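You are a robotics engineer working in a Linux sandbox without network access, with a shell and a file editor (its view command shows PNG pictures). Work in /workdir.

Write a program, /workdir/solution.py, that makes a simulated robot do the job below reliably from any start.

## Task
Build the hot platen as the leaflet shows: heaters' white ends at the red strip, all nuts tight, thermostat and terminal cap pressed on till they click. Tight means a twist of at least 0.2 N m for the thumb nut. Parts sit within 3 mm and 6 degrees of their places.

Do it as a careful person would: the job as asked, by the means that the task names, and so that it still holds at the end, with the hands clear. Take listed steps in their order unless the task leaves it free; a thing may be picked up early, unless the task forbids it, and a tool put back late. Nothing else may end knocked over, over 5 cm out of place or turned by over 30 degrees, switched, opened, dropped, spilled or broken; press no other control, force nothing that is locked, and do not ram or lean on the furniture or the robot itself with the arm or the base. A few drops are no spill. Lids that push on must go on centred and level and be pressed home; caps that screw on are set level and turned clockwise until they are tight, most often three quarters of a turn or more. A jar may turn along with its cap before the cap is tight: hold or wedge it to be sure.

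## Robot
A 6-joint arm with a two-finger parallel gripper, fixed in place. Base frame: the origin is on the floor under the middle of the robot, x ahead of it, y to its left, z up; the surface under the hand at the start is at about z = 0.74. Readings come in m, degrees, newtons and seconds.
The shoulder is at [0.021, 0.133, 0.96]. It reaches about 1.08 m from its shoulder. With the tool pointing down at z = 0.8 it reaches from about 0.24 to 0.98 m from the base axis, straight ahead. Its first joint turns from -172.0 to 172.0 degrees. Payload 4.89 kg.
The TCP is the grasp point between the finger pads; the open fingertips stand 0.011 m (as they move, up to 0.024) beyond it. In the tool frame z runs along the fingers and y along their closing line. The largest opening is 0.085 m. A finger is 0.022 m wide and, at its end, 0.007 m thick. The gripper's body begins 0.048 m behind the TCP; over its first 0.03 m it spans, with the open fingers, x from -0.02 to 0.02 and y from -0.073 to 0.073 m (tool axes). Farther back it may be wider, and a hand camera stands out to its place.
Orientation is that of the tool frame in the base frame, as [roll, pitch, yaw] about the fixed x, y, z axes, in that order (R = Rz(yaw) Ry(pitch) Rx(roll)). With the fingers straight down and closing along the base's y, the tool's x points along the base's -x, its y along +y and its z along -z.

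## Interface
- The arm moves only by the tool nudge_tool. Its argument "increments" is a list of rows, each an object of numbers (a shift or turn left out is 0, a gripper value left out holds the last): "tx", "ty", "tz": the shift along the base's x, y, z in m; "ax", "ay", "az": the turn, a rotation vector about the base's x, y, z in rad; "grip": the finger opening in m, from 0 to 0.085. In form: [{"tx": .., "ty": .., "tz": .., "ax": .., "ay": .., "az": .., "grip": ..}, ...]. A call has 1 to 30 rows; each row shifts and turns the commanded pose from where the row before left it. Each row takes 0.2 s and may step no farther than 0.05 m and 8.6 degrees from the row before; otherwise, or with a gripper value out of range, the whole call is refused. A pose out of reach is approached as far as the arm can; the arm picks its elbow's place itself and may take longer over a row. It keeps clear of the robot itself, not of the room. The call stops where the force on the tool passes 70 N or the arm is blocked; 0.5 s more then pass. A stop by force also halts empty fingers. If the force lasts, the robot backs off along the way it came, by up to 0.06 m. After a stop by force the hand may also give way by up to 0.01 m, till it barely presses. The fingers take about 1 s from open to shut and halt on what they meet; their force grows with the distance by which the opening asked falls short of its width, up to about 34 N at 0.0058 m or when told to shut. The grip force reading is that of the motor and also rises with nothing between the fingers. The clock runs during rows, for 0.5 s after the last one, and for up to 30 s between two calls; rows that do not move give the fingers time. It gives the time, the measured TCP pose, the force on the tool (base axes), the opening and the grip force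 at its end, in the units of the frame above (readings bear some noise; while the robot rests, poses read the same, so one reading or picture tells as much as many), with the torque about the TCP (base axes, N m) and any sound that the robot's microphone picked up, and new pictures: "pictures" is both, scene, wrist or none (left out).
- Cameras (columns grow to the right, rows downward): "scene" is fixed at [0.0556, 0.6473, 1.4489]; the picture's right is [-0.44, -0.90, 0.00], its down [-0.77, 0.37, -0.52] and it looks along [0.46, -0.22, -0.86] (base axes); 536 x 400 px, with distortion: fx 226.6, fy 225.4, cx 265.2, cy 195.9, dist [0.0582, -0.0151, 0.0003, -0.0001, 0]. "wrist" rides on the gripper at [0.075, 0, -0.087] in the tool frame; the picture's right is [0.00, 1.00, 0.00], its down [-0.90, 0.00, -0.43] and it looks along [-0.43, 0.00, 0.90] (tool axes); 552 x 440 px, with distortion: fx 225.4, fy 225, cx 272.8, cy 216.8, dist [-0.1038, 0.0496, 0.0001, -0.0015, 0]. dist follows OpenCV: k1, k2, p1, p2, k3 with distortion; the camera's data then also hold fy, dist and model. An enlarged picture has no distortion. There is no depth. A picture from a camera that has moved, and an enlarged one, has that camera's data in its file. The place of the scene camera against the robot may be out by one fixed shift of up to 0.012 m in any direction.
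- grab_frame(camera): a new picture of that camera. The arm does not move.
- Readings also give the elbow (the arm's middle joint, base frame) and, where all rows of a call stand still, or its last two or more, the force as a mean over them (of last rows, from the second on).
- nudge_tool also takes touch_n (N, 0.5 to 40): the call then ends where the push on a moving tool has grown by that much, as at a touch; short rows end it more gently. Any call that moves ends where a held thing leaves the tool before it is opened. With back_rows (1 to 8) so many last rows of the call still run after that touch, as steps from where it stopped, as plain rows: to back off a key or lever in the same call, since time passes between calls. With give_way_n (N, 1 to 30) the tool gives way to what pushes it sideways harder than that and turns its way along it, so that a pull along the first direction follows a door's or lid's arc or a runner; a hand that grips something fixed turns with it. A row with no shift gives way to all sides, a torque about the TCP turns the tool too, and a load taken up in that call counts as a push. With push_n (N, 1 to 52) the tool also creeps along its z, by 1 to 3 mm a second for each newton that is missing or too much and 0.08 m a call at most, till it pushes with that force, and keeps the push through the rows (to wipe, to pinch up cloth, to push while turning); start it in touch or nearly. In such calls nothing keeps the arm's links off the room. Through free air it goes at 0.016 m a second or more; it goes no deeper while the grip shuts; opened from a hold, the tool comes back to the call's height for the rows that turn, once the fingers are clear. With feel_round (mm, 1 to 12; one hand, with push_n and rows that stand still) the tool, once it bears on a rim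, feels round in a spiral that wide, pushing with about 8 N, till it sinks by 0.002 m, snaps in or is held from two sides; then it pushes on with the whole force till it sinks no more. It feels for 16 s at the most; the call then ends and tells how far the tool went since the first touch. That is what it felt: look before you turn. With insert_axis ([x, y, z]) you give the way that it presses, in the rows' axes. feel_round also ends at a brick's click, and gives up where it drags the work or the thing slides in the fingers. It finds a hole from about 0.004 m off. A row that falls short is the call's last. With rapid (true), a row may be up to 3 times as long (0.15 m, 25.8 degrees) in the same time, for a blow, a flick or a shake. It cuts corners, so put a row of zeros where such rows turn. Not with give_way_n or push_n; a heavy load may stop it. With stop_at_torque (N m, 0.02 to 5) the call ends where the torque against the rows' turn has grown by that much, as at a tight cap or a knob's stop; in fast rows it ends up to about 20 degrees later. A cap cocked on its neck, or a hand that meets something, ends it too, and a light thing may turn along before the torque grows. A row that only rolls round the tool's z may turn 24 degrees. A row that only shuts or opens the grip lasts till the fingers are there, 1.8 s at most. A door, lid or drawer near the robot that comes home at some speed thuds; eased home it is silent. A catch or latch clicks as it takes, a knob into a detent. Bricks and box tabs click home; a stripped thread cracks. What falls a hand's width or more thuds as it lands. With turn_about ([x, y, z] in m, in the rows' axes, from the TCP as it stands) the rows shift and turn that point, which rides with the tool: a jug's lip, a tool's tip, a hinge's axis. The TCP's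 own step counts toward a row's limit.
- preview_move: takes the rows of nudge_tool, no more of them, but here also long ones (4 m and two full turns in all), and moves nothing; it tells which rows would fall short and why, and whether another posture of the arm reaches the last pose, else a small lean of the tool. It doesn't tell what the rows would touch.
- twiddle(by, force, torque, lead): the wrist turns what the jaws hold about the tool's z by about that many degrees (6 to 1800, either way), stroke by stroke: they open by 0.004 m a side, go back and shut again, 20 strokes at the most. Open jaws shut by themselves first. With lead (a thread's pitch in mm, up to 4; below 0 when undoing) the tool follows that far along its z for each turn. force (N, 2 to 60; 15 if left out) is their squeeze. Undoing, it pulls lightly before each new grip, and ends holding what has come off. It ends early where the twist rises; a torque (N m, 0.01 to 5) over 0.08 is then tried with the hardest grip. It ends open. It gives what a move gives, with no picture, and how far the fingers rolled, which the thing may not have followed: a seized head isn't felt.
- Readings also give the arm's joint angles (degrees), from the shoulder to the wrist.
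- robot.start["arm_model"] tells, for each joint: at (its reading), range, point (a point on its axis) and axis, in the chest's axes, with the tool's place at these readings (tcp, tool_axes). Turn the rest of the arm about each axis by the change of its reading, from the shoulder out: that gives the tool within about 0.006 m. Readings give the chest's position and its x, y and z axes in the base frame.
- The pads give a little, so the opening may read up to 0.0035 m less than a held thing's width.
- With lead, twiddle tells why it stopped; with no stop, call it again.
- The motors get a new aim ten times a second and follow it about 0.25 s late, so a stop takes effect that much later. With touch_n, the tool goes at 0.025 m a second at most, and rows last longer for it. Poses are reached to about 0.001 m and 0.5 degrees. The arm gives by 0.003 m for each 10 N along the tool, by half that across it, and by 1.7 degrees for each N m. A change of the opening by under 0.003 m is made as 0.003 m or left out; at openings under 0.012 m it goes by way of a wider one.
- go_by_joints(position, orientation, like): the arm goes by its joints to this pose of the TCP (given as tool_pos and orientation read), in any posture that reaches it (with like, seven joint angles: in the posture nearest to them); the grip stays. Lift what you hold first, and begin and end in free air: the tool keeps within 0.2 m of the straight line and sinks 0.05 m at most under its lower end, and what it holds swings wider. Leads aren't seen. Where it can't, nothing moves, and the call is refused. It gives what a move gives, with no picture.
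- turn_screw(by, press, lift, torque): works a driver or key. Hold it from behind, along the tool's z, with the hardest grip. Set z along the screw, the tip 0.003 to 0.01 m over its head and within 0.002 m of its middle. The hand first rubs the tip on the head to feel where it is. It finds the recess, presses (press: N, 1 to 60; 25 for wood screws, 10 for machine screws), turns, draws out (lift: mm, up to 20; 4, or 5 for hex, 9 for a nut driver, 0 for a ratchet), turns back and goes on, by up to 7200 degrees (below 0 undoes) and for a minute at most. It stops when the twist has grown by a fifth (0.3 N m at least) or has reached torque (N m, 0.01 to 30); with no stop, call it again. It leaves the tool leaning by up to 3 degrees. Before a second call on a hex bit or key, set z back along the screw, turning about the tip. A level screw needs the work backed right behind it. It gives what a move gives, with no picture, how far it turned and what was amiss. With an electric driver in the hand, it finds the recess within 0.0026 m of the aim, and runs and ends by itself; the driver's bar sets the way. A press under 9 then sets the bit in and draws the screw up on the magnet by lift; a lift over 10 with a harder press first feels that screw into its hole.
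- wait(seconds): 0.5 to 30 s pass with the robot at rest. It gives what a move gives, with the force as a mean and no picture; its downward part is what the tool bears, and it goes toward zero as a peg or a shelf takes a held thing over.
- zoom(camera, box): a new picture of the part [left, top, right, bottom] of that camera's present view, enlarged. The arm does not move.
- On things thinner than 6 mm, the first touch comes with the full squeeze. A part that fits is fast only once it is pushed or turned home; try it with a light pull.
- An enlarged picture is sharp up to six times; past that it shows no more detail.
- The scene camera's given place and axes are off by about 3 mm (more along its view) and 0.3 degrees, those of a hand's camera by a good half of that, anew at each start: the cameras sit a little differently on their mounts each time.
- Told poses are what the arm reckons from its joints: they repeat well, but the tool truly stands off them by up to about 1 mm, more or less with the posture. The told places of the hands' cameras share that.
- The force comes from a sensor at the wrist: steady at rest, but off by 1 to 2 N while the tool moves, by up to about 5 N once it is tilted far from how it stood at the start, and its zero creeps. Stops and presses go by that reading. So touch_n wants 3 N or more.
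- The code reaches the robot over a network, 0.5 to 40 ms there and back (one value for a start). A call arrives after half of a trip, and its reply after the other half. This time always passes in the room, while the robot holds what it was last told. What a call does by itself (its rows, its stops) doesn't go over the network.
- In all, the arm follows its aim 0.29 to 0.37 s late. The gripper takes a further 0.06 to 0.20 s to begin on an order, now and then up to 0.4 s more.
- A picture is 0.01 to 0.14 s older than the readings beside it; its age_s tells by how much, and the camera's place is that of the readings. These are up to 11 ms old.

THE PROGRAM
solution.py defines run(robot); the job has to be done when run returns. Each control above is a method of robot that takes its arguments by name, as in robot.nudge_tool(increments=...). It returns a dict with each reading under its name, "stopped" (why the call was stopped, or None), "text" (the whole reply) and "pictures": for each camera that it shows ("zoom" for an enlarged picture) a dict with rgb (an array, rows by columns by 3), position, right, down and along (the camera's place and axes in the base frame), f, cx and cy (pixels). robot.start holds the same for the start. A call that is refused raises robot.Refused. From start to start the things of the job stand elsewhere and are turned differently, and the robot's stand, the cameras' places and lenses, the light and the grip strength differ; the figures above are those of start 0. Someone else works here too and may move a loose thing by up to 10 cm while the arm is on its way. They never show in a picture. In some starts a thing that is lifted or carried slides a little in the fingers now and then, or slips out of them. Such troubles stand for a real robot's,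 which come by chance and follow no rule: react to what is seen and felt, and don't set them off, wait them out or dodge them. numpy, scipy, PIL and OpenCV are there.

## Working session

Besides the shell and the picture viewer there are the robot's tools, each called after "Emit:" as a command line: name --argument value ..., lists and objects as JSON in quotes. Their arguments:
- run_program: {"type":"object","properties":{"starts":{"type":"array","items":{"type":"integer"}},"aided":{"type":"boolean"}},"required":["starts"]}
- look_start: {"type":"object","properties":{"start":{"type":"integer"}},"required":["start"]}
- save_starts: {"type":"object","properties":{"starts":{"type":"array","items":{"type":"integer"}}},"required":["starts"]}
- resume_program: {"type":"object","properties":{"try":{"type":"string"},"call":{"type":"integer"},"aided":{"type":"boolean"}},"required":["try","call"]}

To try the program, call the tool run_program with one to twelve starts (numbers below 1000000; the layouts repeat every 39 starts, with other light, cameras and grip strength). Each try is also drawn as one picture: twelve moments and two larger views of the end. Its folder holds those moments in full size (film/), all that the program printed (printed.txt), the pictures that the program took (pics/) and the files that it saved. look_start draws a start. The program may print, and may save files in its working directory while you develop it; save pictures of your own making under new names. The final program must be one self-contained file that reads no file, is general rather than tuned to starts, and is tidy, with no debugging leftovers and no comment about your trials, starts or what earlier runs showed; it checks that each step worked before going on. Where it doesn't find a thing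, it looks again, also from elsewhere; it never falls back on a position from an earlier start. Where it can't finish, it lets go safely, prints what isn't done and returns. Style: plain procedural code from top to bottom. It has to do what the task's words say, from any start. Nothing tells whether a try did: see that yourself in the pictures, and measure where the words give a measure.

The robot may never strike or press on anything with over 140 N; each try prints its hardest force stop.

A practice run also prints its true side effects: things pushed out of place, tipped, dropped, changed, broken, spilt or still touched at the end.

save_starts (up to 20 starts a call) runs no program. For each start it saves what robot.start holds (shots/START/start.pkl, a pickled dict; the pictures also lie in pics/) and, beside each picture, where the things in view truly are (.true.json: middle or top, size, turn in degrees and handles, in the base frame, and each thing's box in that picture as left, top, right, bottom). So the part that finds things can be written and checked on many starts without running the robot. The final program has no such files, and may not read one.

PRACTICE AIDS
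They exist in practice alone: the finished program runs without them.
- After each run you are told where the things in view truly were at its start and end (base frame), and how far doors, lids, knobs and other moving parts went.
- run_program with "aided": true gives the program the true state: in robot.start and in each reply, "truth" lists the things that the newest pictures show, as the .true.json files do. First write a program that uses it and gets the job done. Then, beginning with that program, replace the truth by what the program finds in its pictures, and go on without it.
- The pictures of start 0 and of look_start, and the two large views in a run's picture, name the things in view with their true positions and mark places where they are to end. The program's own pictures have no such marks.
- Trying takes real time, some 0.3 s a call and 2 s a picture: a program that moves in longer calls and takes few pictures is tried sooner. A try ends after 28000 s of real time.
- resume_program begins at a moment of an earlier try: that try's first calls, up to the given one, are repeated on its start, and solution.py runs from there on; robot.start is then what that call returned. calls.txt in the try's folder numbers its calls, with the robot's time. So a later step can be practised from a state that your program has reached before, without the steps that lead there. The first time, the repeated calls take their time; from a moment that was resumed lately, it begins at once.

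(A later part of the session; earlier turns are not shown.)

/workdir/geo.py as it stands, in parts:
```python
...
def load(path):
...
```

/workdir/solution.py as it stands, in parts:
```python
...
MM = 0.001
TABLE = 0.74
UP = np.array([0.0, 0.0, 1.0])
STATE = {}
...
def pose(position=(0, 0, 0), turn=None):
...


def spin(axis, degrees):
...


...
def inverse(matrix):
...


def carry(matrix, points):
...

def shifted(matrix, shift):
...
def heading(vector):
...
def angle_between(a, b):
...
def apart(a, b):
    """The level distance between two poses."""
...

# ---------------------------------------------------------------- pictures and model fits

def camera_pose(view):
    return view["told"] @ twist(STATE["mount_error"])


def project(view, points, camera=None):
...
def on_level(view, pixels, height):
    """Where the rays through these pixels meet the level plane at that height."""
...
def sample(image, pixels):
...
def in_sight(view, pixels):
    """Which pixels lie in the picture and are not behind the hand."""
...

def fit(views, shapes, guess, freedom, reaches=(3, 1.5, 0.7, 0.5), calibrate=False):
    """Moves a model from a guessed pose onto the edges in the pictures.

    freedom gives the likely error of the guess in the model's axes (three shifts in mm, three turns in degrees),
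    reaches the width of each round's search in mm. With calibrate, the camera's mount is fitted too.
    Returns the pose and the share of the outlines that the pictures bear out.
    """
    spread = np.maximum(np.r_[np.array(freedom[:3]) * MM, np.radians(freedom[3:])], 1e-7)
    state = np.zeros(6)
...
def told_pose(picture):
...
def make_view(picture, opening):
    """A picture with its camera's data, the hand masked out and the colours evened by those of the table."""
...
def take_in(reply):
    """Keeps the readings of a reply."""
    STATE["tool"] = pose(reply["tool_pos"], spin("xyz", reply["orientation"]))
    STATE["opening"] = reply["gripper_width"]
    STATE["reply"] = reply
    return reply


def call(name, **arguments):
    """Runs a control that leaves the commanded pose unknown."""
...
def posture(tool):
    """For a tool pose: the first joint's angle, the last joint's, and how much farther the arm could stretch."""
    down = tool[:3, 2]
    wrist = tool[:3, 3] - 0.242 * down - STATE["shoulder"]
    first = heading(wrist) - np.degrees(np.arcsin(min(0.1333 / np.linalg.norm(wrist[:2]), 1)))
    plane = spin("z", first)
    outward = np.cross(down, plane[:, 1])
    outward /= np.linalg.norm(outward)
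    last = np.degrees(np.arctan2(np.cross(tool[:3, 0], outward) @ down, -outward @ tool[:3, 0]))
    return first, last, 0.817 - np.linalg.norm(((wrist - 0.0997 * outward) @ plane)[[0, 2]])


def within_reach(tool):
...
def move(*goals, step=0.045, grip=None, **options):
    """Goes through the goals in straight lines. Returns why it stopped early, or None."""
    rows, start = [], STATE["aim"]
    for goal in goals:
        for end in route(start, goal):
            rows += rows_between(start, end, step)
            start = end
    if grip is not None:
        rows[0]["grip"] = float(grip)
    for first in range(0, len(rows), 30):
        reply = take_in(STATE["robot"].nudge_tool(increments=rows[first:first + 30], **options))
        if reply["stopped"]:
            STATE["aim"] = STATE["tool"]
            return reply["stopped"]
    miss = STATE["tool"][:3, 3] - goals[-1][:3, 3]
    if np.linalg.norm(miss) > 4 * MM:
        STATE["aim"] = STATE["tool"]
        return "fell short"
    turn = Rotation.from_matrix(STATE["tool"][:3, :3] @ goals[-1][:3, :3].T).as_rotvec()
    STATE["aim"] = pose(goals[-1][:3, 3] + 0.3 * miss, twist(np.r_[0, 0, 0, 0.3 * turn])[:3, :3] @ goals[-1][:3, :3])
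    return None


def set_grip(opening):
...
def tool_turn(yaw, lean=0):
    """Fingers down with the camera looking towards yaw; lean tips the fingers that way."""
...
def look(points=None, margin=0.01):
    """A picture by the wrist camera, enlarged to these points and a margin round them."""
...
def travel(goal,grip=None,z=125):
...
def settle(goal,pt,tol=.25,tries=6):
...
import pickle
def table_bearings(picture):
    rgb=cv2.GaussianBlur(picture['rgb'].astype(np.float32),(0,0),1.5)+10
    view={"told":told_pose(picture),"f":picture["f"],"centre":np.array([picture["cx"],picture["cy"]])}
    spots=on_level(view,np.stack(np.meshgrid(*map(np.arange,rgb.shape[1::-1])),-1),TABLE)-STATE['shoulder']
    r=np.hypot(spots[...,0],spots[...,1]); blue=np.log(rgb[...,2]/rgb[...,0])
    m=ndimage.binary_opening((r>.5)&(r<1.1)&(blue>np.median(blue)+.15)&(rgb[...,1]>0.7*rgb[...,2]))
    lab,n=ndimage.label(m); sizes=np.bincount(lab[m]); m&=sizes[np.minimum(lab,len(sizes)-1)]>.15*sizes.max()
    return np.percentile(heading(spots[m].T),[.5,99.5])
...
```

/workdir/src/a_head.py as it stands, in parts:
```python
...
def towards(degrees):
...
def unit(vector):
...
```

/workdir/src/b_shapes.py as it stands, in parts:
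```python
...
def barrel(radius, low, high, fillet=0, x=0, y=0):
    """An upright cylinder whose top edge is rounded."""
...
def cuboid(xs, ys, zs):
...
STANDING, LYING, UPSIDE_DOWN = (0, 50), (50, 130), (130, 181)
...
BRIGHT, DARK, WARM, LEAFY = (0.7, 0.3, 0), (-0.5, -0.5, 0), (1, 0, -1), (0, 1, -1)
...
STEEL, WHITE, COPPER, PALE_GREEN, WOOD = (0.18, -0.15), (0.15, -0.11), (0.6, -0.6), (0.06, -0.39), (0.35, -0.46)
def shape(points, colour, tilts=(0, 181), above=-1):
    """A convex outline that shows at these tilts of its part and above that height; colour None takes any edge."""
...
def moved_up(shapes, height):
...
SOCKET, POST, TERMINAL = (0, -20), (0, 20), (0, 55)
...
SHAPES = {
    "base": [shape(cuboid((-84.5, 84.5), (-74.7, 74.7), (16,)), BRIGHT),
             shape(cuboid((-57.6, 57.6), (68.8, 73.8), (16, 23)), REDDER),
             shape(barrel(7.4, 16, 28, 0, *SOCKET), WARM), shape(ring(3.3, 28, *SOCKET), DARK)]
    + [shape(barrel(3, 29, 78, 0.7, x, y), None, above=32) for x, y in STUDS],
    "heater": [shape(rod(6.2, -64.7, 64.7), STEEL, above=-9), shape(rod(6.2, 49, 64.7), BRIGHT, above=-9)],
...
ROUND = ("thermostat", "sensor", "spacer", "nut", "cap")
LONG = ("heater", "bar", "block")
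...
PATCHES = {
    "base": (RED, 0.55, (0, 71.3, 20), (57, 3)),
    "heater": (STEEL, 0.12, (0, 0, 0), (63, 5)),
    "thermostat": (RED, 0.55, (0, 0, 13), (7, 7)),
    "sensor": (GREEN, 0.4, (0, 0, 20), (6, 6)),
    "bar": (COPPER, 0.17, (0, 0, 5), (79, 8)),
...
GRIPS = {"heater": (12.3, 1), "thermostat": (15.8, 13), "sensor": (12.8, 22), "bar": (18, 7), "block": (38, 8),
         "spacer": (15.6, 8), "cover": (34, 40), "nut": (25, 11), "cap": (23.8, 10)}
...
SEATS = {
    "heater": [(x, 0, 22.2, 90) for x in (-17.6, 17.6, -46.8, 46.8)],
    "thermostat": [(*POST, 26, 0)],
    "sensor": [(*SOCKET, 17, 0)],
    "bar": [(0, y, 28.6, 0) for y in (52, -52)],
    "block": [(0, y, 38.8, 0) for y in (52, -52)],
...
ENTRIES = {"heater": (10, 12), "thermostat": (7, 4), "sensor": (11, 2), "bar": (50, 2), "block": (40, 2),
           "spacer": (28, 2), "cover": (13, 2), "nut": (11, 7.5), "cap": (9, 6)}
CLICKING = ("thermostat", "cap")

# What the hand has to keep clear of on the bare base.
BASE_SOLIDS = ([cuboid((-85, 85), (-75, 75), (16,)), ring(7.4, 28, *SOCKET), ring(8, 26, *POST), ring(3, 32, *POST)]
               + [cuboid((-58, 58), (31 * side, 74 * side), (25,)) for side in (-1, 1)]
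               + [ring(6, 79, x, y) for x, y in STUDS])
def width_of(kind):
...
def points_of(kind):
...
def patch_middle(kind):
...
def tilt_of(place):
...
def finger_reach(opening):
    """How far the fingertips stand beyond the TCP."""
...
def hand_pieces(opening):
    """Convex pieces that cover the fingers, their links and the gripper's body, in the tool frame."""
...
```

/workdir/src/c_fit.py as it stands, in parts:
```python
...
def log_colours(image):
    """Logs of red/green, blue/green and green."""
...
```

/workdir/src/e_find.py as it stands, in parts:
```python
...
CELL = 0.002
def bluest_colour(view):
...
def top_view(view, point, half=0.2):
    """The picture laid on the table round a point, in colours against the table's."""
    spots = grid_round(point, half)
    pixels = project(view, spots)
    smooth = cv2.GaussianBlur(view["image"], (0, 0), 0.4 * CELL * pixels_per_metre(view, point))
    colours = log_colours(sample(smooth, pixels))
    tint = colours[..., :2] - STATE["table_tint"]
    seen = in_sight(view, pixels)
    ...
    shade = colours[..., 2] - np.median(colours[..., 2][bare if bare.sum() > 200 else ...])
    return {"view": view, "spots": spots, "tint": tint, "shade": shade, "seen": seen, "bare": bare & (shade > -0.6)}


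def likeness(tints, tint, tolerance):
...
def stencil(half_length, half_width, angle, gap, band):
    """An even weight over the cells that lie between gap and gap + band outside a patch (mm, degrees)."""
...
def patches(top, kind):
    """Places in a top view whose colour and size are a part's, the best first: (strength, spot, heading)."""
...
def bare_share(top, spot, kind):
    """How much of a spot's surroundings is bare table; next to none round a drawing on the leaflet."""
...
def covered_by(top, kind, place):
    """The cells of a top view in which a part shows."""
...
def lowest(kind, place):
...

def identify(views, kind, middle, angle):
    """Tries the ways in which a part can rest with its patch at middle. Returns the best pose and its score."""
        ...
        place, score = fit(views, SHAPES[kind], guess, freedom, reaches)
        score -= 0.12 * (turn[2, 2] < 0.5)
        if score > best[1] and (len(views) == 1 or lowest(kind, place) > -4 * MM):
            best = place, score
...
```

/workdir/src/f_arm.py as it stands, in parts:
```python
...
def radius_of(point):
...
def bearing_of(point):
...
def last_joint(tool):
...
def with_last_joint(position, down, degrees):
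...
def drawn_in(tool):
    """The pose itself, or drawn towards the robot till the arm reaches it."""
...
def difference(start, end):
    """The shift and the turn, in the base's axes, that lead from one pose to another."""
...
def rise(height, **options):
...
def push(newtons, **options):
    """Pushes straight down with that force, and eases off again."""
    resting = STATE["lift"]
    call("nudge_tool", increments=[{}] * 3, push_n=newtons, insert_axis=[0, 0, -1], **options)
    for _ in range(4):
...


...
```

View /workdir/pics/m1.png

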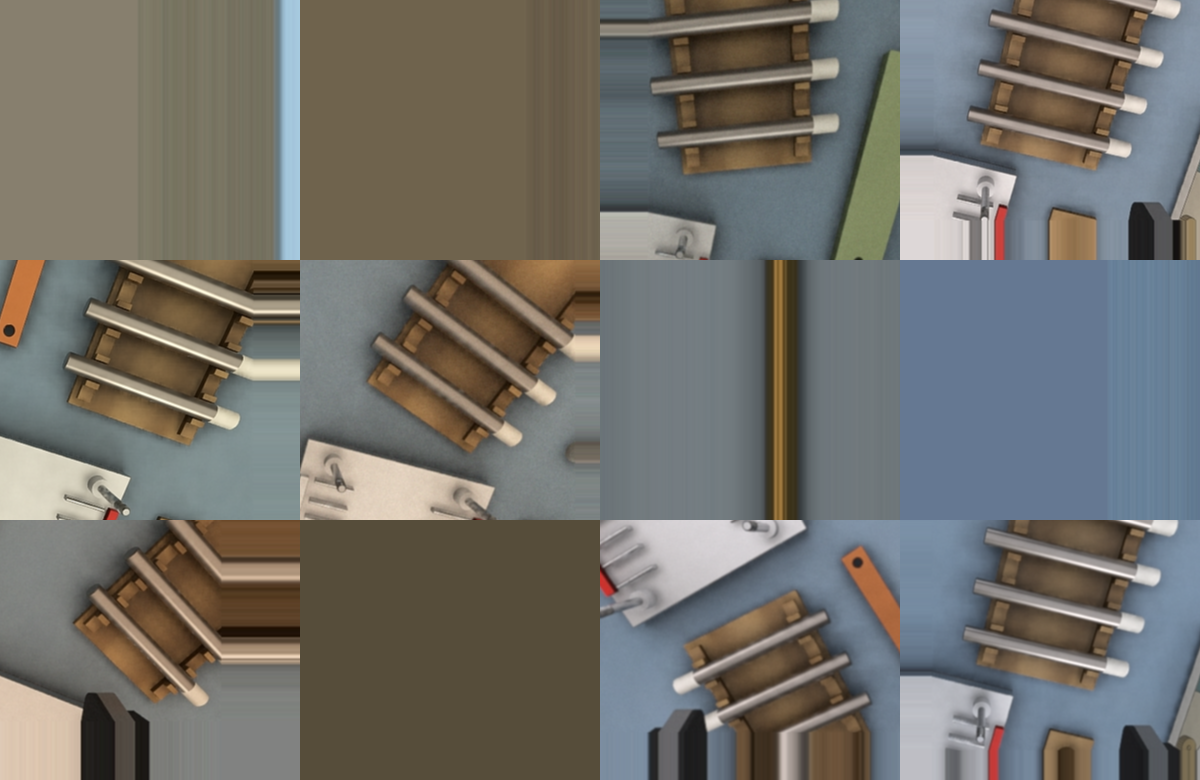

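```bash
cd /workdir && python - <<'E'
def sub(path,old,new,count=1):
    s=open(path).read()
    assert old in s,(path,old)
    open(path,'w').write(s.replace(old,new,count))
f='src/e_find.py'
sub(f,'''def identify(''','''def white_end(views, place):
    """How much more a heater brightens towards the end that should be white than towards the other."""
    steps = []
    for side in (1, -1):
        spots = np.stack([cuboid(side * (x + np.arange(-3, 4)), (-3, 0, 3), (2,)) for x in (57, 38)])
        shown = [(view, project(view, carry(place, spots))) for view in views]
        levels = [np.median(log_colours(sample(view["image"], pixels))[..., 2], axis=1)
                  for view, pixels in shown if in_sight(view, pixels).all()]
        steps.append(np.mean([end - inner for end, inner in levels] or [0.17]))
    return np.clip(steps[0] - steps[1], -0.3, 0.3)


def identify(''')
sub(f,'''        score -= 0.12 * (turn[2, 2] < 0.5)
''','''        score += 0.5 * white_end(views, place) if kind == "heater" else -0.12 * (turn[2, 2] < 0.5)
''')
E
cat > src/g_look.py <<'E'


# ---------------------------------------------------------------- looking for the base and the parts

def table_bearings(picture):
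    """The bearings between which the fixed camera sees the blue table within reach."""
    view = make_view(picture)
    colours = log_colours(cv2.GaussianBlur(view["image"], (0, 0), 1.5))
    spots = on_level(view, np.stack(np.meshgrid(*map(np.arange, colours.shape[1::-1])), -1), TABLE) - STATE["shoulder"]
    radius = np.hypot(spots[..., 0], spots[..., 1])
    blue = colours[..., 1] - colours[..., 0]
    table = ndimage.binary_opening((radius > 0.5) & (radius < 1.1) & (blue > np.median(blue) + 0.15))
    if not table.any():
        return bearing_of(STATE["tool"][:3, 3]) + np.array([-50, 50])
    labels = ndimage.label(table)[0]
    sizes = np.bincount(labels.ravel(), table.ravel())
    tint = np.median(colours[labels == np.argmax(sizes)], axis=0)[:2]
    table &= (sizes[labels] > 0.15 * sizes.max()) & (np.linalg.norm(colours[..., :2] - tint, axis=2) < 0.07)
    return np.percentile(heading(spots[table].T), [1, 99])


def stand_over(point, height=0.31, slant=0):
    """Puts the camera at that height, looking at a point from the side by slant degrees, short of the leaflet."""
    yaw = bearing_of(point) + (90 if last_joint(STATE["tool"]) < 0 else -90)
    turn = tool_turn(yaw, -10)
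    eye = STATE["shoulder"] + min(radius_of(point), 0.78) * towards(bearing_of(point))
    eye[2] = TABLE + height
    goal = pose(eye - height * np.tan(np.radians(slant)) * towards(yaw) - turn @ STATE["mount"][:3, 3], turn)
    travel(goal, grip=None if len(STATE["load"]) else 0.085)


def overview(point):
    stand_over(point)
    return look(carry(pose(point, spin("z", bearing_of(point))), cuboid((-190, 190), (-160, 160), (0,))), 0)


def survey(radii, spare):
    """Takes pictures of the whole table, along arcs of these radii that end spare degrees beyond its ends."""
    low, high = STATE["bearings"] + [-spare, spare]
    bearings = np.linspace(low, high, int((high - low) / 14) + 2)
    points, views = [], []
    for radius in radii:
        if abs(bearing_of(STATE["tool"][:3, 3]) - bearings[0]) > abs(high - low) / 2:
            bearings = bearings[::-1]
        for bearing in bearings:
            points.append(STATE["shoulder"] * [1, 1, 0] + radius * towards(bearing) + TABLE * UP)
            views.append(overview(points[-1]))
    STATE.setdefault("table_tint", np.median([bluest_colour(view)[:2] for view in views], axis=0))
    STATE["survey"] = [top_view(view, point, 0.26) for view, point in zip(views, points)]


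def seat_pose(seat):
    return STATE["base"] @ pose(np.array(seat[:3]) * MM, spin("z", seat[3]))


def free_seats(kind):
    return [seat for seat in SEATS[kind] if (kind, seat) not in STATE["placed"]]


def over_platen(points):
    local = np.abs(carry(inverse(STATE["base"]), points))
    return (local[..., 0] < 0.095) & (local[..., 1] < 0.085)


def patch_point(top, spot, kind):
    """Follows the ray to a patch in a top view till it meets the platen or the table."""
    view = top["view"]
    pixel = project(view, spot)
    lift = max(patch_middle(kind)[2], 0.012)
    if kind != "base":
        ground = ground_round(spot)
        for height in np.arange(0.1, 0, -0.002):
            point = on_level(view, pixel, TABLE + height + (lift if kind == "cover" else 0.008))
            if heights_at(ground, point[None])[0, 0] >= height:
                return point
    return on_level(view, pixel, TABLE + lift)


def built_in(kind, top, spot):
    """Whether a patch belongs to the base or to a part that is already in its seat."""
    if kind == "base":
        return False
    own = [carry(seat_pose(seat), patch_middle(other)) for other, seat in STATE["placed"] if other == kind]
    if kind == "nut":
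        own.append(carry(STATE["base"], np.array((*TERMINAL, 77)) * MM))
    view = top["view"]
    return any(apart(on_level(view, project(view, spot), point[2]), point) < 0.01 for point in own)


def sightings(tops, kind):
    """The loose parts of a kind in these top views, the likeliest first: (middle, heading)."""
    marks = [(*patch, top) for top in tops for patch in patches(top, kind)]
    found = []
    for _, spot, angle, top in sorted(marks, key=lambda mark: -mark[0])[:24]:
        middle = patch_point(top, spot, kind)
        if any(apart(middle, other) < 0.015 for other, _ in found) or built_in(kind, top, spot):
            continue
        real = bare_share(top, spot, kind) > 0.2 or (kind != "base" and over_platen(middle))
        if real and identify([top["view"]], kind, middle, angle)[1] > 0.4:
            found.append((middle, angle))
    return found


def crossing(rays):
    """The point nearest to some lines, each given by two points."""
    across = [np.eye(3) - np.outer(unit(b - a), unit(b - a)) for a, b in rays]
    return np.linalg.solve(sum(across), sum(m @ a for m, (a, _) in zip(across, rays)))


def laid_flat(kind, place):
    """Takes the small errors out of the measured pose of a thing that stands on the table."""
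    if kind == "heater" or tilt_of(place) > 8 or abs(place[2, 3] - TABLE) > 3 * MM:
        return place
    return pose([*place[:2, 3], TABLE], spin("z", heading(place[:3, 0])))


def inspect(kind, point):
    """Looks for a part at and round a point, and measures it from two sides. Returns its pose and the top views."""
    for last in (False, True):
        wide = top_view(overview(point), point)
        seen = sorted(sightings([wide], kind), key=lambda sighting: apart(sighting[0], point))
        if last or not seen or apart(seen[0][0], point) < 0.04:
            break
        point = seen[0][0]
    STATE["leads"] += [m for m, _ in seen[1:] if all(apart(m, lead) > 0.015 for lead in STATE["leads"])]
    for middle, angle in seen[:2]:
        stand_over(middle, 0.225, 19)
        ends = [middle + side * PATCHES[kind][3][0] * MM * towards(angle) for side in (-1, 1)]
        close = top_view(look(ends, {"base": 0.14, "cover": 0.11}.get(kind, 0.035)), point)
        eyes = [camera_pose(top["view"])[:3, 3] for top in (wide, close)]
        guesses = [crossing([(eyes[0], middle), (eyes[1], spot)]) for _, spot, _ in patches(close, kind)]
        guesses = sorted((g for g in guesses if np.linalg.norm(g - middle) < 0.03),
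                         key=lambda g: np.linalg.norm(g - middle))
        views = [wide["view"], close["view"]]
        place, score = max((identify(views, kind, guess, angle) for guess in guesses[:1] + [middle]),
                           key=lambda result: result[1])
        if score > 0.42:
            return laid_flat(kind, place), [wide, close]
    return None


def search(kind):
    """Finds a loose part: where it was last seen, else on the platen, else by looking over the table again."""
    for radii, spare in (((0.6, 0.92), -3), ((0.48, 0.75, 1.0), 10), (None, None)):
        if kind != "base":
            STATE["leads"].append(STATE["base"][:3, 3])
        for _ in range(10):
            found = STATE["leads"] and inspect(kind, STATE["leads"].pop(0))
            if found:
                return found
        if radii:
            survey(radii, spare)
            STATE["leads"] = [middle for middle, _ in sightings(STATE["survey"], kind)]
    return None


def calibrate():
    """Looks at the base from four sides, and fits its pose together with the camera's mount."""
    middle = carry(STATE["base"], [0, 0, 0.03])
    views = []
    for yaw, lean in ((90, 0), (0, -20), (0, 20), (-90, 0))[::1 if last_joint(STATE["tool"]) < 0 else -1]:
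        turn = tool_turn(bearing_of(middle) + yaw, lean)
        sight = turn @ STATE["mount"][:3, :3] @ spin("x", 10)[:, 2]
        travel(pose(middle - 0.25 * sight - turn @ STATE["mount"][:3, 3], turn))
        views.append(look(carry(STATE["base"], points_of("base")), 0.008))
    reaches = (7, 5, 3, 2, 1, 0.7, 0.5)
    STATE["base"], score = fit(views, SHAPES["base"], STATE["base"], (5, 5, 1.5, 0, 0, 3), reaches, calibrate=True)
    return score > 0.45


def find_base():
    for _ in range(3):
        STATE["mount_error"] = np.zeros(6)
        STATE["leads"] = [middle for middle, _ in sightings(STATE["survey"], "base")]
        found = search("base")
        if not found:
            return False
        STATE["base"] = pose([*found[0][:2, 3], TABLE], spin("z", heading(found[0][:3, 0])))
        if calibrate():
            return True
    return False


def platen_shapes():
    """The outlines by which the platen shows as it is now."""
    if not free_seats("cover"):
        return moved_up(SHAPES["cover"], SEATS["cover"][0][2])
    stack = max([32] + [seat[2] + 13 for kind, seat in STATE["placed"] if kind in ("bar", "block")])
    return [dict(s, above=stack * MM) if s["colour"] is None else s for s in SHAPES["base"]]


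def track_base():
    """Measures the platen afresh from where the hand is, since it slides easily. Tells whether it was there."""
    shapes = platen_shapes()
    view = look(carry(STATE["base"], np.vstack([s["points"] for s in shapes])), 0.004)
    place, score = max((fit([view], shapes, STATE["base"], freedom, reaches) for freedom, reaches in (
        ((1, 1, 0, 0, 0, 0.5), (1.5, 1, 0.7, 0.5)), ((4, 4, 0, 0, 0, 2), (4, 2.5, 1.5, 0.7, 0.5)),
        ((10, 10, 0, 0, 0, 6), (14, 10, 6, 4, 2, 1, 0.5)))), key=lambda result: result[1])
    if score > 0.25:
        STATE["base"] = place
    return score > 0.25


def recover_base():
    """Finds the platen again, by its red strip or its knob if it has been moved far."""
    stand_over(STATE["base"][:3, 3], 0.27, 10)
    if track_base():
        return True
    kind, height = ("base", 0) if free_seats("cover") else ("cover", SEATS["cover"][0][2] * MM)
    top = top_view(overview(STATE["base"][:3, 3]), STATE["base"][:3, 3], 0.26)
    view = top["view"]
    middles = [(on_level(view, project(view, spot), TABLE + height + patch_middle(kind)[2]), angle)
               for _, spot, angle in patches(top, kind)]
    place, score = max([identify([view], kind, *middle) for middle in middles] + [(None, 0)], key=lambda r: r[1])
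    if score < 0.3:
        return False
    STATE["base"] = pose([*place[:2, 3], STATE["base"][2, 3]], spin("z", heading(place[:3, 0])))
    stand_over(STATE["base"][:3, 3], 0.27, 10)
    return track_base()
E
cat > src/h_plan.py <<'E'


# ---------------------------------------------------------------- choosing where and how to grip and to let go

def clutter(tops, kind, place):
    """Heights for all but the part itself that these top views show: flat things, small things, and big ones."""
    wide = tops[0]
    taken = wide["seen"] & ~over_platen(wide["spots"])
    for top in tops:
        taken &= ~(top["bare"] | covered_by(top, kind, place))
    taken = ndimage.binary_opening(taken, np.ones((2, 2)))
    depth = ndimage.distance_transform_edt(taken | ~wide["seen"]) * CELL
    big = (depth > 0.07) & taken
    flat = np.max([likeness(wide["tint"], tint, 0.2) for tint in (WOOD, COPPER, PALE_GREEN)], axis=0) > 0.5
    heights = np.where(flat, 0.011, 0.02) * taken
    if big.any():
        heights = np.maximum(heights, 2 * depth * taken * (ndimage.distance_transform_edt(~big) * CELL < 0.08))
    return heights


def ground_round(point, loose=None):
    """Height maps round a point, a cell to the mm: the platen, loose things, and both with a margin."""
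    corner = point[:2] - 0.2
    firm = np.zeros((400, 400), np.float32)
    solids = [carry(STATE["base"], solid) for solid in BASE_SOLIDS]
    solids += [carry(seat_pose(seat), s["points"]) for kind, seat in STATE["placed"] for s in SHAPES[kind]]
    for solid in sorted(solids, key=lambda points: points[:, 2].max()):
        cells = cv2.convexHull(np.int32((solid[:, :2] - corner) / MM + 0.5))
        cv2.fillConvexPoly(firm, cells, solid[:, 2].max() - TABLE)
    loose = np.zeros_like(firm) if loose is None else cv2.resize(np.float32(loose), (400, 400), interpolation=0)
    near = cv2.dilate(np.maximum(firm, loose), cv2.getStructuringElement(cv2.MORPH_ELLIPSE, (11, 11)))
    return {"corner": corner, "layers": np.pad(np.stack([firm, loose, near], -1), ((1, 1), (1, 1), (0, 0)))}


def heights_at(ground, points):
    cells = np.clip(np.int32((points[:, :2] - ground["corner"]) / MM + 1.5), 0, 401)
    return ground["layers"][cells[:, 1], cells[:, 0]]


def hand_points(opening):
    """Points all over the hand, its camera and the wrist, in the tool frame."""
    pieces = hand_pieces(opening) + [cuboid((45, 98), (-30, 30), (-120, -80)), cuboid((-36, 36), (-36, 36), (-280, -85))]
    shares = np.arange(4)[:, None] / 6
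    points = [(piece[:, None, None] * shares + piece[None, :, None] * (1 - shares)).reshape(-1, 3) for piece in pieces]
    return np.unique(np.round(np.vstack(points), 4), axis=0)


def crowding(tool, hand, ground):
    """What it costs to have the hand there: endless if it meets the table or the platen."""
    points = carry(tool, hand)
    depths = heights_at(ground, points) - (points[:, 2:] - TABLE)
    if depths[:, 0].max() > MM:
        return np.inf
    return np.sum(np.clip(depths[:, 1:] / 0.004, 0, 1) * [1, 0.05])


def lean_of(tool):
    return angle_between(tool[:3, 2], -UP)


def grasps(kind, place):
    """The tool poses that grip a part where it lies, each with a cost for leaning or being off its middle."""
    if kind in LONG or LYING[0] < tilt_of(place) < LYING[1]:
        yaws = heading(place[:3, 0 if kind in LONG else 2]) + np.array([0, 180])
    else:
        yaws = range(0, 360, 15)
    rolls = (0, -4, 4, -8, 8) if kind in LONG else (0,)
    offsets = (0, -8, 8, -16, 16, -24, 24, -32, 32, -42, 42) if kind in LONG else (0,)
    tips = cuboid((-11, 11), np.array([-1, 1]) * (GRIPS[kind][0] / 2 + 11), (5,))
    found = []
    for yaw in yaws:
        for lean in (0, -5, 5, -10, 10, -20, 20, -30, 30, -45, 45, -55, -62):
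            for roll in rolls:
                turn = tool_turn(yaw, lean) @ spin("x", roll)
                for offset in offsets:
                    spot = carry(place, np.array([offset, 0, GRIPS[kind][1]]) * MM)
                    spot[2] = max(spot[2], TABLE + 0.0017 - np.min(tips @ turn[2]))
                    tool = pose(spot - turn[:, 2] * (finger_reach(width_of(kind)) - 0.005), turn)
                    found.append((0.08 * abs(lean) + 0.5 * abs(roll) + 0.12 * abs(offset), tool))
    return sorted(found, key=lambda grasp: grasp[0])


def as_gripped(kind, held):
    """A part's pose in the tool frame once the pads have centred it and turned it square to them."""
    position = held[:3, 3] * [1, 0, 1]
    if kind == "cover":
        return pose(position, held[:3, :3])
    axis = unit(held[:3, 0 if kind in LONG else 2] * [1, 0, 1])
    side = np.array([0, -np.sign(axis[0]) or 1, 0])
    if kind in LONG:
        return pose(position, np.stack([axis, side, np.cross(axis, side)], 1))
    return pose(position, np.stack([np.cross(side, axis), side, axis], 1))


def plan_release(kind, held, start, targets, ground):
    """The best of the tool poses that put a held part at one of the targets: (cost, target's number, pose)."""
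    turns = range(0, 360, 15) if kind in ROUND else (0, 180) if kind in ("bar", "block") else (0,)
    best = np.inf, None, None
    for number, target in enumerate(targets):
        for turn in turns:
            tool = target @ pose(turn=spin("z", turn)) @ inverse(held)
            cost = 0.5 * number + 0.1 * lean_of(tool)
            if cost < best[0] and lean_of(tool) < 65 and within_reach(tool):
                cost += abs(last_joint(tool)) / 150 + abs(last_joint(tool) - last_joint(start)) / 200
                cost += 15 * apart(carry(tool, STATE["mount"][:3, 3]), np.mean(targets, axis=0)[:3, 3])
                if cost < best[0]:
                    best = min(best, (cost + crowding(tool, STATE["hands"][kind], ground), number, tool),
                               key=lambda plan: plan[0])
    return best


def plan_grasp(kind, place, ground, targets, target_ground):
    """The best grasp from which the part can be put at one of the targets: (cost, pose)."""
    best = np.inf, None
    for cost, tool in grasps(kind, place):
        if cost >= best[0]:
            break
        cost += 20 * sum(np.abs(difference(tool, other) / ([0.006] * 3 + [0.4] * 3)).max() < 1
                         for other in STATE["failed"])
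        if cost < best[0] and within_reach(tool):
            cost += abs(last_joint(tool)) / 100 + crowding(tool, STATE["hands"][kind], ground)
            if cost < best[0]:
                cost += plan_release(kind, as_gripped(kind, inverse(tool) @ place), tool, targets, target_ground)[0]
                if cost < best[0]:
                    best = cost, tool
    return best


def resting_places(kind, place):
    """Looks for bare table near a part and well within reach. Returns the poses in which it could rest there."""
    point = place[:3, 3]
    stand_over(point)
    top = top_view(look(point, 0.5), point, 0.36)
    angle = heading(place[:3, 0]) if kind == "cover" else bearing_of(point) + 90
    room = stencil(*((90, 80) if kind == "cover" else PATCHES[kind][3]), angle, -99, 99 + 25)
    free = top["bare"] | ndimage.binary_dilation(covered_by(top, kind, place), iterations=2)
    taken = cv2.filter2D(np.float32(~free), -1, room, borderType=cv2.BORDER_REPLICATE)
    radius = np.linalg.norm((top["spots"] - STATE["shoulder"])[..., :2], axis=2)
    cost = 20 * taken + np.linalg.norm(top["spots"] - point, axis=2) + 20 * np.maximum(radius - 0.87, 0)
    spot = top["spots"][np.unravel_index(np.argmin(cost), cost.shape)]
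    turns = [spin("z", angle), spin("z", angle + 180)][:2 if kind == "heater" else 1]
    if kind in ROUND:
        lying = [spin("yz", [90, angle])]
        turns = lying if kind == "sensor" else turns + lying * (tilt_of(place) > LYING[1])
    places = [pose(spot - turn @ patch_middle(kind), turn) for turn in turns]
    return [shifted(rest, -lowest(kind, rest) * UP) for rest in places]
E
cat > src/i_job.py <<'E'


# ---------------------------------------------------------------- handling a part

def holding(kind):
    return -4 * MM < STATE["opening"] - width_of(kind) < 2.5 * MM


def let_go(kind):
    set_grip(width_of(kind) + 6 * MM)
    STATE["load"] = np.zeros((0, 3))
    rise(0.045)


def refit(kind, place, slack):
    """Looks at a resting part and fits it again, free to shift by about slack mm and to turn on what it rests on."""
    upward = np.abs(place[2, :3])
    freedom = np.r_[0.4 + slack * np.sqrt(np.maximum(1 - upward ** 2, 0)), 0.4 + slack * upward]
    view = look(carry(place, points_of(kind)), 0.012)
    return max((fit([view], SHAPES[kind], place, freedom, reaches) for reaches in ((1.5, 1, 0.7), (4, 2.5, 1.5, 0.7))),
               key=lambda result: result[1])


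def take(kind, place, tool):
    """Grips a part and lifts it. Returns its pose in the tool frame, or None."""
    if travel(drawn_in(shifted(tool, 0.035 * UP)), grip=width_of(kind) + 7 * MM):
        STATE["failed"].append(tool)
        return None
    now, score = refit(kind, place, 3)
    if score < 0.3:
        return None
    tool = now @ inverse(place) @ tool
    move(drawn_in(shifted(tool, 0.022 * UP)), tool, step=0.005, touch_n=7)
    if np.linalg.norm(difference(tool, STATE["tool"])[:3]) < 3 * MM:
        set_grip(0)
        if holding(kind):
            held = as_gripped(kind, inverse(STATE["tool"]) @ now)
            STATE["load"] = carry(held, points_of(kind))
            rise(0.03)
            return held
    STATE["failed"].append(tool)
    let_go(kind)
    return None


def measure_held(kind, held):
    """Fits a part where it is in the fingers, since it may have slid or turned between the pads."""
    view = look(carry(STATE["tool"] @ held, points_of(kind)), 0.01)
    guess = view["tool"] @ held
    place, score = fit([view], SHAPES[kind], guess, (1.5, 1, 0.5, 0.7, 0.7, 0.7 if kind in ROUND else 2), (2, 1, 0.7, 0.5))
    freedom = (4, 4, 4, 5, 5, 8) if kind == "cover" else (5, 1, 4, 1, 7, 1)
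    for shift, turn in ((0, 0), (-4, 0), (-8, 0), (0, -8), (0, 8), (0, -20), (0, 20)):
        sway = pose(-shift * MM * view["tool"][2, :3] * -1, spin("y", turn))
        pad = pose([0, 0, 0.015])
        slid, fitness = fit([view], SHAPES[kind], view["tool"] @ pad @ sway @ inverse(pad) @ held, freedom,
                            (7, 4, 2.5, 1.5, 0.7, 0.5))
        if fitness - 0.12 > score:
            place, score = slid, fitness - 0.12
        if score > 0.7:
            break
    held = inverse(view["tool"]) @ place
    STATE["load"] = carry(held, points_of(kind))
    return held


def set_down(kind, tool):
    """Lowers what the hand holds till it rests, and lets go."""
    travel(drawn_in(shifted(tool, 0.025 * UP)))
    move(shifted(tool, -MM * UP), step=0.004, touch_n=5)
    let_go(kind)


def aim_at(kind, seat):
    """A seat's pose, corrected by a close look at the stud or terminal that the part goes on to."""
    target = seat_pose(seat)
    if kind not in PEGS:
        return target
    view = look(carry(target, PEGS[kind]["points"]), 0.01)
    place, score = fit([view], [PEGS[kind]], target, (1, 1, 0, 0, 0, 0), (1.5, 1, 0.7, 0.5))
    return place if score > 0.45 else target


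def line_up(kind, held, seat):
    """Brings a held part just over its seat. Returns the part's pose in the hand and the tool's goal, or None."""
    over = (ENTRIES[kind][0] + 28) * MM * UP
    for _ in range(3):
        ground = ground_round(STATE["base"][:3, 3])
        goal = plan_release(kind, held, STATE["tool"], [seat_pose(seat)], ground)[2]
        if goal is None or travel(drawn_in(shifted(goal, over))) or not holding(kind):
            return held, None
        held = measure_held(kind, held)
        if kind != "cover" and not track_base():
            if not recover_base():
                return held, None
            continue
        better = plan_release(kind, held, goal, [aim_at(kind, seat)], ground_round(STATE["base"][:3, 3]))[2]
        if better is not None and np.abs(difference(goal, better) / ([0.008] * 3 + [0.07] * 3)).max() < 1:
            near = shifted(better, over - 0.024 * UP)
            move(near, step=0.012)
            settle(near, carry(held, cuboid((-72, 72) if kind in ("bar", "block", "cover") else (0,), (0,), (0,))))
            return held, better
    return held, None


def lower(kind, goal):
    """Lowers a part from just over its seat, feeling for the way where it catches. Tells whether it found it."""
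    entry, found = np.array(ENTRIES[kind]) * MM
    bottom = shifted(STATE["aim"], (goal[2, 3] - MM - STATE["tool"][2, 3]) * UP)
    if not move(shifted(STATE["aim"], -min(8 * MM, entry) * UP), step=0.0015, touch_n=4):
        move(bottom, step=0.003, touch_n=6)
    for newtons, options in ((6, {}), (8, {"feel_round": 3}), (8, {}), (8, {"feel_round": 4}), (18, {})):
        if STATE["tool"][2, 3] - goal[2, 3] > found and holding(kind):
            push(newtons, **options)
    return STATE["tool"][2, 3] - goal[2, 3] < found and holding(kind)


def press_home():
    STATE["clicked"] = False
    for newtons in (22, 36, 50):
        if not STATE["clicked"]:
            push(newtons)


def put(kind, held, seat):
    """Puts a held part in a seat and lets go. Returns None, or the part's pose in the hand if it is still there."""
    for _ in range(3):
        held, goal = line_up(kind, held, seat)
        if goal is None:
            break
        if lower(kind, goal):
            if kind in CLICKING:
                press_home()
            let_go(kind)
            return None
        rise(0.02)
    return held


def rake(kind, place):
    """Draws a long part towards the robot with the fingertips, or tips it over if it stands on its edge."""
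    on_edge = tilt_of(place) > LYING[0]
    middle = carry(place, patch_middle(kind))
    outward = unit(np.cross(UP, place[:3, 0]))
    outward *= np.sign(outward @ towards(bearing_of(middle)))
    behind = middle + outward * (0.014 + (0.006 if on_edge else width_of(kind) / 2))
    behind[2] = middle[2] + 0.5 * width_of(kind) - 0.005 if on_edge else TABLE + 0.003
    tips = cuboid((-11, 11), (0,), (finger_reach(0.05) / MM,))
    for lean in (0, -20, -45, -55):
        for swing in (0, -8, 8, -16, 16):
            turn = tool_turn(heading(-outward) + swing, lean)
            tool = pose(behind - (tips @ turn.T)[np.argmin(tips @ turn[2] + 1e-3 * tips @ turn.T @ outward)], turn)
            if within_reach(tool):
                travel(drawn_in(shifted(tool, 0.035 * UP)), grip=0.05)
                if not move(tool, step=0.005, touch_n=7):
                    move(shifted(tool, -outward * (0.035 if on_edge else 0.07)), step=0.005, touch_n=15)
                rise(0.04)
                return


# ---------------------------------------------------------------- finishing and checking a part in its seat

def offset_in_seat(kind, seat, above=0.0):
    """Looks at a seat. Returns where the part is in the seat's frame, or None if no part shows there."""
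    target = seat_pose(seat)
    guess = shifted(target, above * UP)
    for again in (False, True):
        if again:
            stand_over(target[:3, 3], 0.21, 12)
            track_base()
        view = look(carry(guess, points_of(kind)), 0.012)
        freedom = (3, 1, 1, 0, 1, 1) if kind == "heater" else (0.7, 0.7, 3, 1.5, 1.5, 0.7)
        place, score = max((fit([view], SHAPES[kind], guess, freedom, reaches)
                            for reaches in ((1.5, 1, 0.7), (4, 2.5, 1.5, 0.7))), key=lambda result: result[1])
        if score > 0.3:
            return inverse(target) @ place
    return None


def upright_over(kind, seat, offset, height):
    """A tool pose with the fingertips that high over the foot of a round part in its seat."""
    spot = carry(seat_pose(seat) @ offset, [0, 0, height]) + finger_reach(width_of(kind)) * UP
    tools = [with_last_joint(spot, -UP, joint) for joint in range(-90, 91, 15)]
    ground = ground_round(spot)
    return min(tools, key=lambda tool: crowding(tool, STATE["hands"][kind], ground)
               + abs(last_joint(tool) - last_joint(STATE["tool"])) / 200)


def press_on_top(kind, seat, offset):
    tool = upright_over(kind, seat, offset, points_of(kind)[:, 2].max())
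    travel(shifted(tool, 0.02 * UP), grip=0)
    move(shifted(tool, 0.005 * UP), step=0.01)
    move(shifted(tool, -0.004 * UP), step=0.002, touch_n=5)
    press_home()
    rise(0.045)
    set_grip(width_of(kind) + 6 * MM)


def tighten(seat, offset):
    """Turns a nut down its stud. Tells whether the twist rose to the torque."""
    tool = upright_over("nut", seat, offset, 0.005)
    travel(shifted(tool, 0.02 * UP), grip=width_of("nut") + 8 * MM)
    settle(shifted(tool, 0.02 * UP), np.zeros((1, 3)))
    move(shifted(STATE["aim"], -0.02 * UP), step=0.004, touch_n=7)
    stopped = "" if STATE["tool"][2, 3] - tool[2, 3] < 4 * MM else "blocked"
    for _ in range(3):
        stopped = stopped or call("twiddle", by=1800, force=20, torque=NUT_TORQUE, lead=1.0)
    rise(0.045)
    return "rose to the torque" in stopped


def finish(kind, seat):
    """Presses or tightens a part that has been put in its seat, and checks how it sits. Tells whether it is done."""
    fast = kind != "nut" and (kind not in CLICKING or STATE["clicked"])
    for turn in range(5):
        if kind != "cover":
            track_base()
        offset = offset_in_seat(kind, seat, 0.0 if fast else 0.003)
        if offset is None or np.abs(offset[:2, 3]).max() > (5 if kind == "cover" else 2.6) * MM or tilt_of(offset) > 5:
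            return False
        if offset[2, 3] < 2 * MM and (fast or kind in CLICKING and turn):
            return True
        if kind == "nut" and offset[2, 3] < 0.009:
            fast = tighten(seat, offset)
        elif kind in CLICKING and turn < 2:
            press_on_top(kind, seat, offset)
            fast = STATE["clicked"]
        else:
            return False
    return False


# ---------------------------------------------------------------- the job

def add_part(kind):
    """Finds a loose part and brings it to a seat, or at least a step nearer. Returns the seat that it filled."""
    place, tops = STATE["found"]
    seats = free_seats(kind)
    targets = [seat_pose(seat) for seat in seats]
    STATE["clicked"] = False
    for seat, target in zip(seats, targets):
        if np.linalg.norm(place[:3, 3] - target[:3, 3]) < 0.009 and kind in ROUND and finish(kind, seat):
            return seat
    STATE["leads"].insert(0, carry(place, patch_middle(kind)))
    if kind in LONG and tilt_of(place) > LYING[0]:
        return rake(kind, place)

    ground = ground_round(tops[0]["middle"], clutter(tops, kind, place))
    platen = ground_round(STATE["base"][:3, 3])
    cost, tool = plan_grasp(kind, place, ground, targets, platen)
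    rests = []
    if cost > 14:
        rests = resting_places(kind, place)
        table = ground_round(rests[0][:3, 3])
        detour, other = plan_grasp(kind, place, ground, rests, table)
        tool, rests = (other, rests) if detour + 8 < cost else (tool, [])
    if tool is None:
        return rake(kind, place) if kind in LONG else None
    held = take(kind, place, tool)
    if held is None:
        return None

    if rests and holding(kind):
        held = measure_held(kind, held)
        goal = plan_release(kind, held, tool, rests, table)[2]
        if goal is not None:
            STATE["leads"][0] = carry(goal @ held, patch_middle(kind))
            return set_down(kind, goal)
    elif holding(kind):
        seat = seats[plan_release(kind, held, tool, targets, platen)[1] or 0]
        held = put(kind, held, seat)
        if held is None:
            STATE["leads"][0] = seat_pose(seat)[:3, 3]
            return seat if finish(kind, seat) else None
    if holding(kind):
        STATE["failed"].append(tool)
        return set_down(kind, place @ inverse(held))
    STATE["leads"][0] = STATE["tool"][:3, 3] * [1, 1, 0] + TABLE * UP
    return let_go(kind)


def assemble():
    """Works through the leaflet's steps, and stops at the first that can't be done."""
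    move(shifted(STATE["aim"], (TABLE + 0.21 - STATE["aim"][2, 3]) * UP))
    survey((0.6, 0.92), -8)
    if not find_base():
        return
    for kind in SEATS:
        STATE["leads"] = [middle for middle, _ in sightings(STATE["survey"], kind)]
        setbacks = 0
        while free_seats(kind):
            STATE["found"] = search(kind)
            if STATE["found"] is None or setbacks > 10:
                return
            seat = add_part(kind)
            if seat:
                STATE["placed"].append((kind, seat))
                STATE["leads"] = [lead for lead in STATE["leads"] if not over_platen(lead)]
                setbacks = 0
            else:
                setbacks += 1
                if kind == "cover":
                    recover_base()


def run(robot):
    start = robot.start
    STATE.clear()
    STATE.update(robot=robot, lens=start["pictures"]["wrist"], mount_error=np.zeros(6), load=np.zeros((0, 3)),
                 shoulder=np.add(start["chest position"], start["arm_model"]["point"][0]), clicked=False,
                 hands={kind: hand_points(width_of(kind) + 6 * MM) for kind in SEATS}, placed=[], failed=[])
    take_in(start)
    STATE.update(aim=STATE["tool"], mount=inverse(STATE["tool"]) @ told_pose(STATE["lens"]),
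                 bearings=table_bearings(start["pictures"]["scene"]))
    assemble()
    rise(max(TABLE + 0.21 - STATE["aim"][2, 3], 0))
    missing = [f"{kind} ({len(free_seats(kind))})" for kind in SEATS if free_seats(kind)]
    print("Not done: " + ", ".join(missing) if missing else "The platen is built.")
E
python - <<'E'
def sub(path,old,new,count=1):
    s=open(path).read()
    assert old in s,(path,old)
    open(path,'w').write(s.replace(old,new,count))
sub('/workdir/src/b_shapes.py','''CLICKING = ("thermostat", "cap")
''','''PEGS = {"spacer": shape(barrel(3, 0, 27, 0.7), None, above=3), "nut": shape(barrel(3, 0, 10, 0.7), None, above=2),
        "cap": shape(barrel(6.7, 0, 8, 0.8), WARM)}
CLICKING = ("thermostat", "cap")
NUT_TORQUE = 0.3
''')
sub('/workdir/src/e_find.py','''    return {"view": view, "spots": spots, "tint": tint, "shade": shade, "seen": seen, "bare": bare & (shade > -0.6)}''',
'''    return {"view": view, "middle": point, "spots": spots, "tint": tint, "shade": shade, "seen": seen,
            "bare": bare & (shade > -0.6)}''')
sub('/workdir/src/i_job.py','''pose(-shift * MM * view["tool"][2, :3] * -1, spin("y", turn))''','''pose(shift * MM * view["tool"][2, :3], spin("y", turn))''')
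E
cat > dev.py <<'E'


# ---- development logging (never part of the final program)
import functools, time as _time, pickle as _pickle
np.set_printoptions(suppress=True, linewidth=250, precision=2)
_LOG = open("log.txt", "w", buffering=1)
_D = {"clock": 0, "pics": 0, "calls": 0, "depth": 0, "truth": None}
def _show(P):
    return str(np.round(np.r_[(P[:3, 3]) * 1e3, Rotation.from_matrix(P[:3, :3]).as_euler('xyz', degrees=True)], 1)).replace('  ', ' ').replace('  ', ' ')
def _fmt(x):
    if isinstance(x, np.ndarray):
        return _show(x) if x.shape == (4, 4) else str(np.round(x * 1e3).astype(int)) if x.size <= 3 else '~'
    if isinstance(x, (tuple, list)): return '(' + ','.join(map(_fmt, x[:6])) + ')'
    if isinstance(x, dict): return '{}'
    if isinstance(x, (float, np.floating)): return '%.3g' % x
    return str(x)[:70]
def _log(*a): print('%6.0f c%d p%d ' % (_D["clock"], _D["calls"], _D["pics"]) + ' ' * _D["depth"] + ' '.join(map(str, a)), file=_LOG)
def _wrap(name, args=True, enter=False):
    fn = globals()[name]
    @functools.wraps(fn)
    def inner(*a, **k):
        if enter: _log('>', name, ' '.join(map(_fmt, a)))
        _D["depth"] += 1; t = _time.process_time()
        try: r = fn(*a, **k)
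        finally: _D["depth"] -= 1
        t = _time.process_time() - t
        _log(name, ' '.join(map(_fmt, a)) if args and not enter else '', '->', _fmt(r), '[%.0fs cpu]' % t if t > 4 else '')
        return r
    globals()[name] = inner
for _n in ("table_bearings", "calibrate", "recover_base", "refit", "aim_at", "offset_in_seat", "tighten", "press_on_top", "resting_places", "plan_grasp", "take", "lower", "finish", "set_down", "rake", "sightings"): _wrap(_n, _n in ("sightings", "offset_in_seat"))
for _n in ("inspect", "survey", "add_part"): _wrap(_n, enter=True)
_fit = fit
def fit(*a, **k):
    r = _fit(*a, **k); _D.setdefault("fits", []).append(r[1]); return r
def _scored(name, what):
    fn = globals()[name]
    def inner(*a, **k):
        _D["fits"] = []; b = STATE.get("base"); r = fn(*a, **k)
        _log(name, what(a, r, b), np.round(_D["fits"], 2)); return r
    globals()[name] = inner
_scored("track_base", lambda a, r, b: _show(inverse(b) @ STATE["base"]))
_scored("measure_held", lambda a, r, b: _show(r) + ' d' + _show(inverse(a[1]) @ r))
_scored("aim_at", lambda a, r, b: _show(inverse(seat_pose(a[1])) @ r))
_scored("offset_in_seat", lambda a, r, b: '')
_scored("calibrate", lambda a, r, b: _show(STATE["base"]) + str(STATE["mount_error"] * 1e3))
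_identify = identify
def identify(views, *a):
    r = _identify(views, *a)
    if len(views) > 1: _log('identify', _fmt(r))
    return r
_lower = lower
def lower(kind, goal):
    _D["goal"] = goal; _log('start', _show(inverse(pose(goal[:3, 3])) @ STATE["tool"]))
    return _lower(kind, goal)
class _Robot:
    def __init__(s, r): s._r = r
    def __getattr__(s, n):
        f = getattr(s._r, n)
        if n in ("start", "Refused"): return f
        def g(**k):
            r = f(**k); _D["calls"] += 1; _D["clock"] = r.get("clock", 0); _D["pics"] += bool(r.get("pictures"))
            if n != "zoom" and (r["stopped"] or r.get("heard") or n != "nudge_tool" or "push_n" in k or max(map(abs, r["force"])) > 6):
                g0 = _D.get("goal", np.eye(4))[:3, 3]
                _log('  .', n, {a: b for a, b in k.items() if a not in ("increments", "insert_axis")}, np.round((r["tool_pos"] - g0) * 1e3, 1), 'F', r["force"], r.get("mean force", ''), r["gripper_width"], r.get("heard") or '', r.get("fingers rolled", ''), (r["stopped"] or '')[:75])
            return r
        return g
_run = run
def run(robot):
    try: _run(_Robot(robot))
    finally: _log('END', STATE.get("placed") and len(STATE["placed"]))
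E
cat > build.sh <<'E'
#!/bin/bash
cd /workdir
cat src/*.py > solution.py
for extra in "$@"; do cat $extra.py >> solution.py; done
python -m py_compile solution.py && wc -l solution.py
E
chmod +x build.sh; ./build.sh dev; python -m pyflakes solution.py 2>&1 | head
cat > /tmp/tb2.py <<'E'
exec(open('/workdir/solution.py').read().split('# ---- development')[0])
import pickle,json,glob
for s in list(range(20))+list(range(39,59))+list(range(78,98)):
    st=pickle.load(open(f'/workdir/shots/{s}/start.pkl','rb')); STATE.update(mount_error=np.zeros(6),shoulder=np.array([.06,0,.96]))
    lo,hi=table_bearings(st['pictures']['scene'])
    T=[t for f in glob.glob(f'/workdir/shots/{s}/pics/*.true.json') for t in json.load(open(f))['things']]
    bs=[heading(np.array(t['centre'])-[.06,0,0]) for t in T]
    print(s,'%.0f %.0f|%.0f %.0f'%(lo,hi,min(bs)-lo,hi-max(bs)),end=' ; ')
E
python /tmp/tb2.py
```

```text
1442 solution.py
python3.13: No module named pyflakes
0 3 92|13 9 ; 1 -5 90|15 20 ; 2 -2 92|19 10 ; 3 -6 91|23 13 ; 4 -34 42|15 6 ; 5 -2 91|27 12 ; 6 0 98|17 12 ; 7 6 97|15 14 ; 8 -8 91|21 14 ; 9 -7 129|18 49 ; 10 -1 118|22 40 ; 11 -6 93|21 13 ; 12 -0 96|13 19 ; 13 -3 110|20 29 ; 14 -18 62|9 11 ; 15 -11 108|30 25 ; 16 -5 90|21 15 ; 17 -3 102|26 12 ; 18 -5 93|21 14 ; 19 -20 96|45 5 ; 39 -2 94|18 11 ; 40 -11 87|22 17 ; 41 1 95|16 13 ; 42 -6 89|22 10 ; 43 -48 46|28 9 ; 44 3 93|23 15 ; 45 -9 96|26 10 ; 46 -4 94|25 10 ; 47 -3 95|16 17 ; 48 -6 91|17 12 ; 49 -1 93|22 14 ; 50 -4 96|20 16 ; 51 -0 94|13 17 ; 52 -2 97|20 16 ; 53 -23 64|14 13 ; 54 -6 95|25 13 ; 55 -7 96|23 21 ; 56 12 103|12 13 ; 57 -5 92|21 13 ; 58 3 103|21 12 ; 78 -4 88|20 5 ; 79 -4 89|14 19 ; 80 -5 112|22 29 ; 81 -9 106|25 28 ; 82 -47 51|27 14 ; 83 5 93|21 15 ; 84 0 100|17 14 ; 85 -6 94|27 10 ; 86 1 94|12 17 ; 87 -4 96|15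 16 ; 88 1 93|19 15 ; 89 -6 95|21 15 ; 90 -5 91|17 13 ; 91 -4 103|21 22 ; 92 -16 68|7 17 ; 93 -13 92|32 9 ; 94 -4 88|20 12 ; 95 -3 102|26 12 ; 96 -5 99|22 20 ; 97 -2 101|26 10 ; 
```

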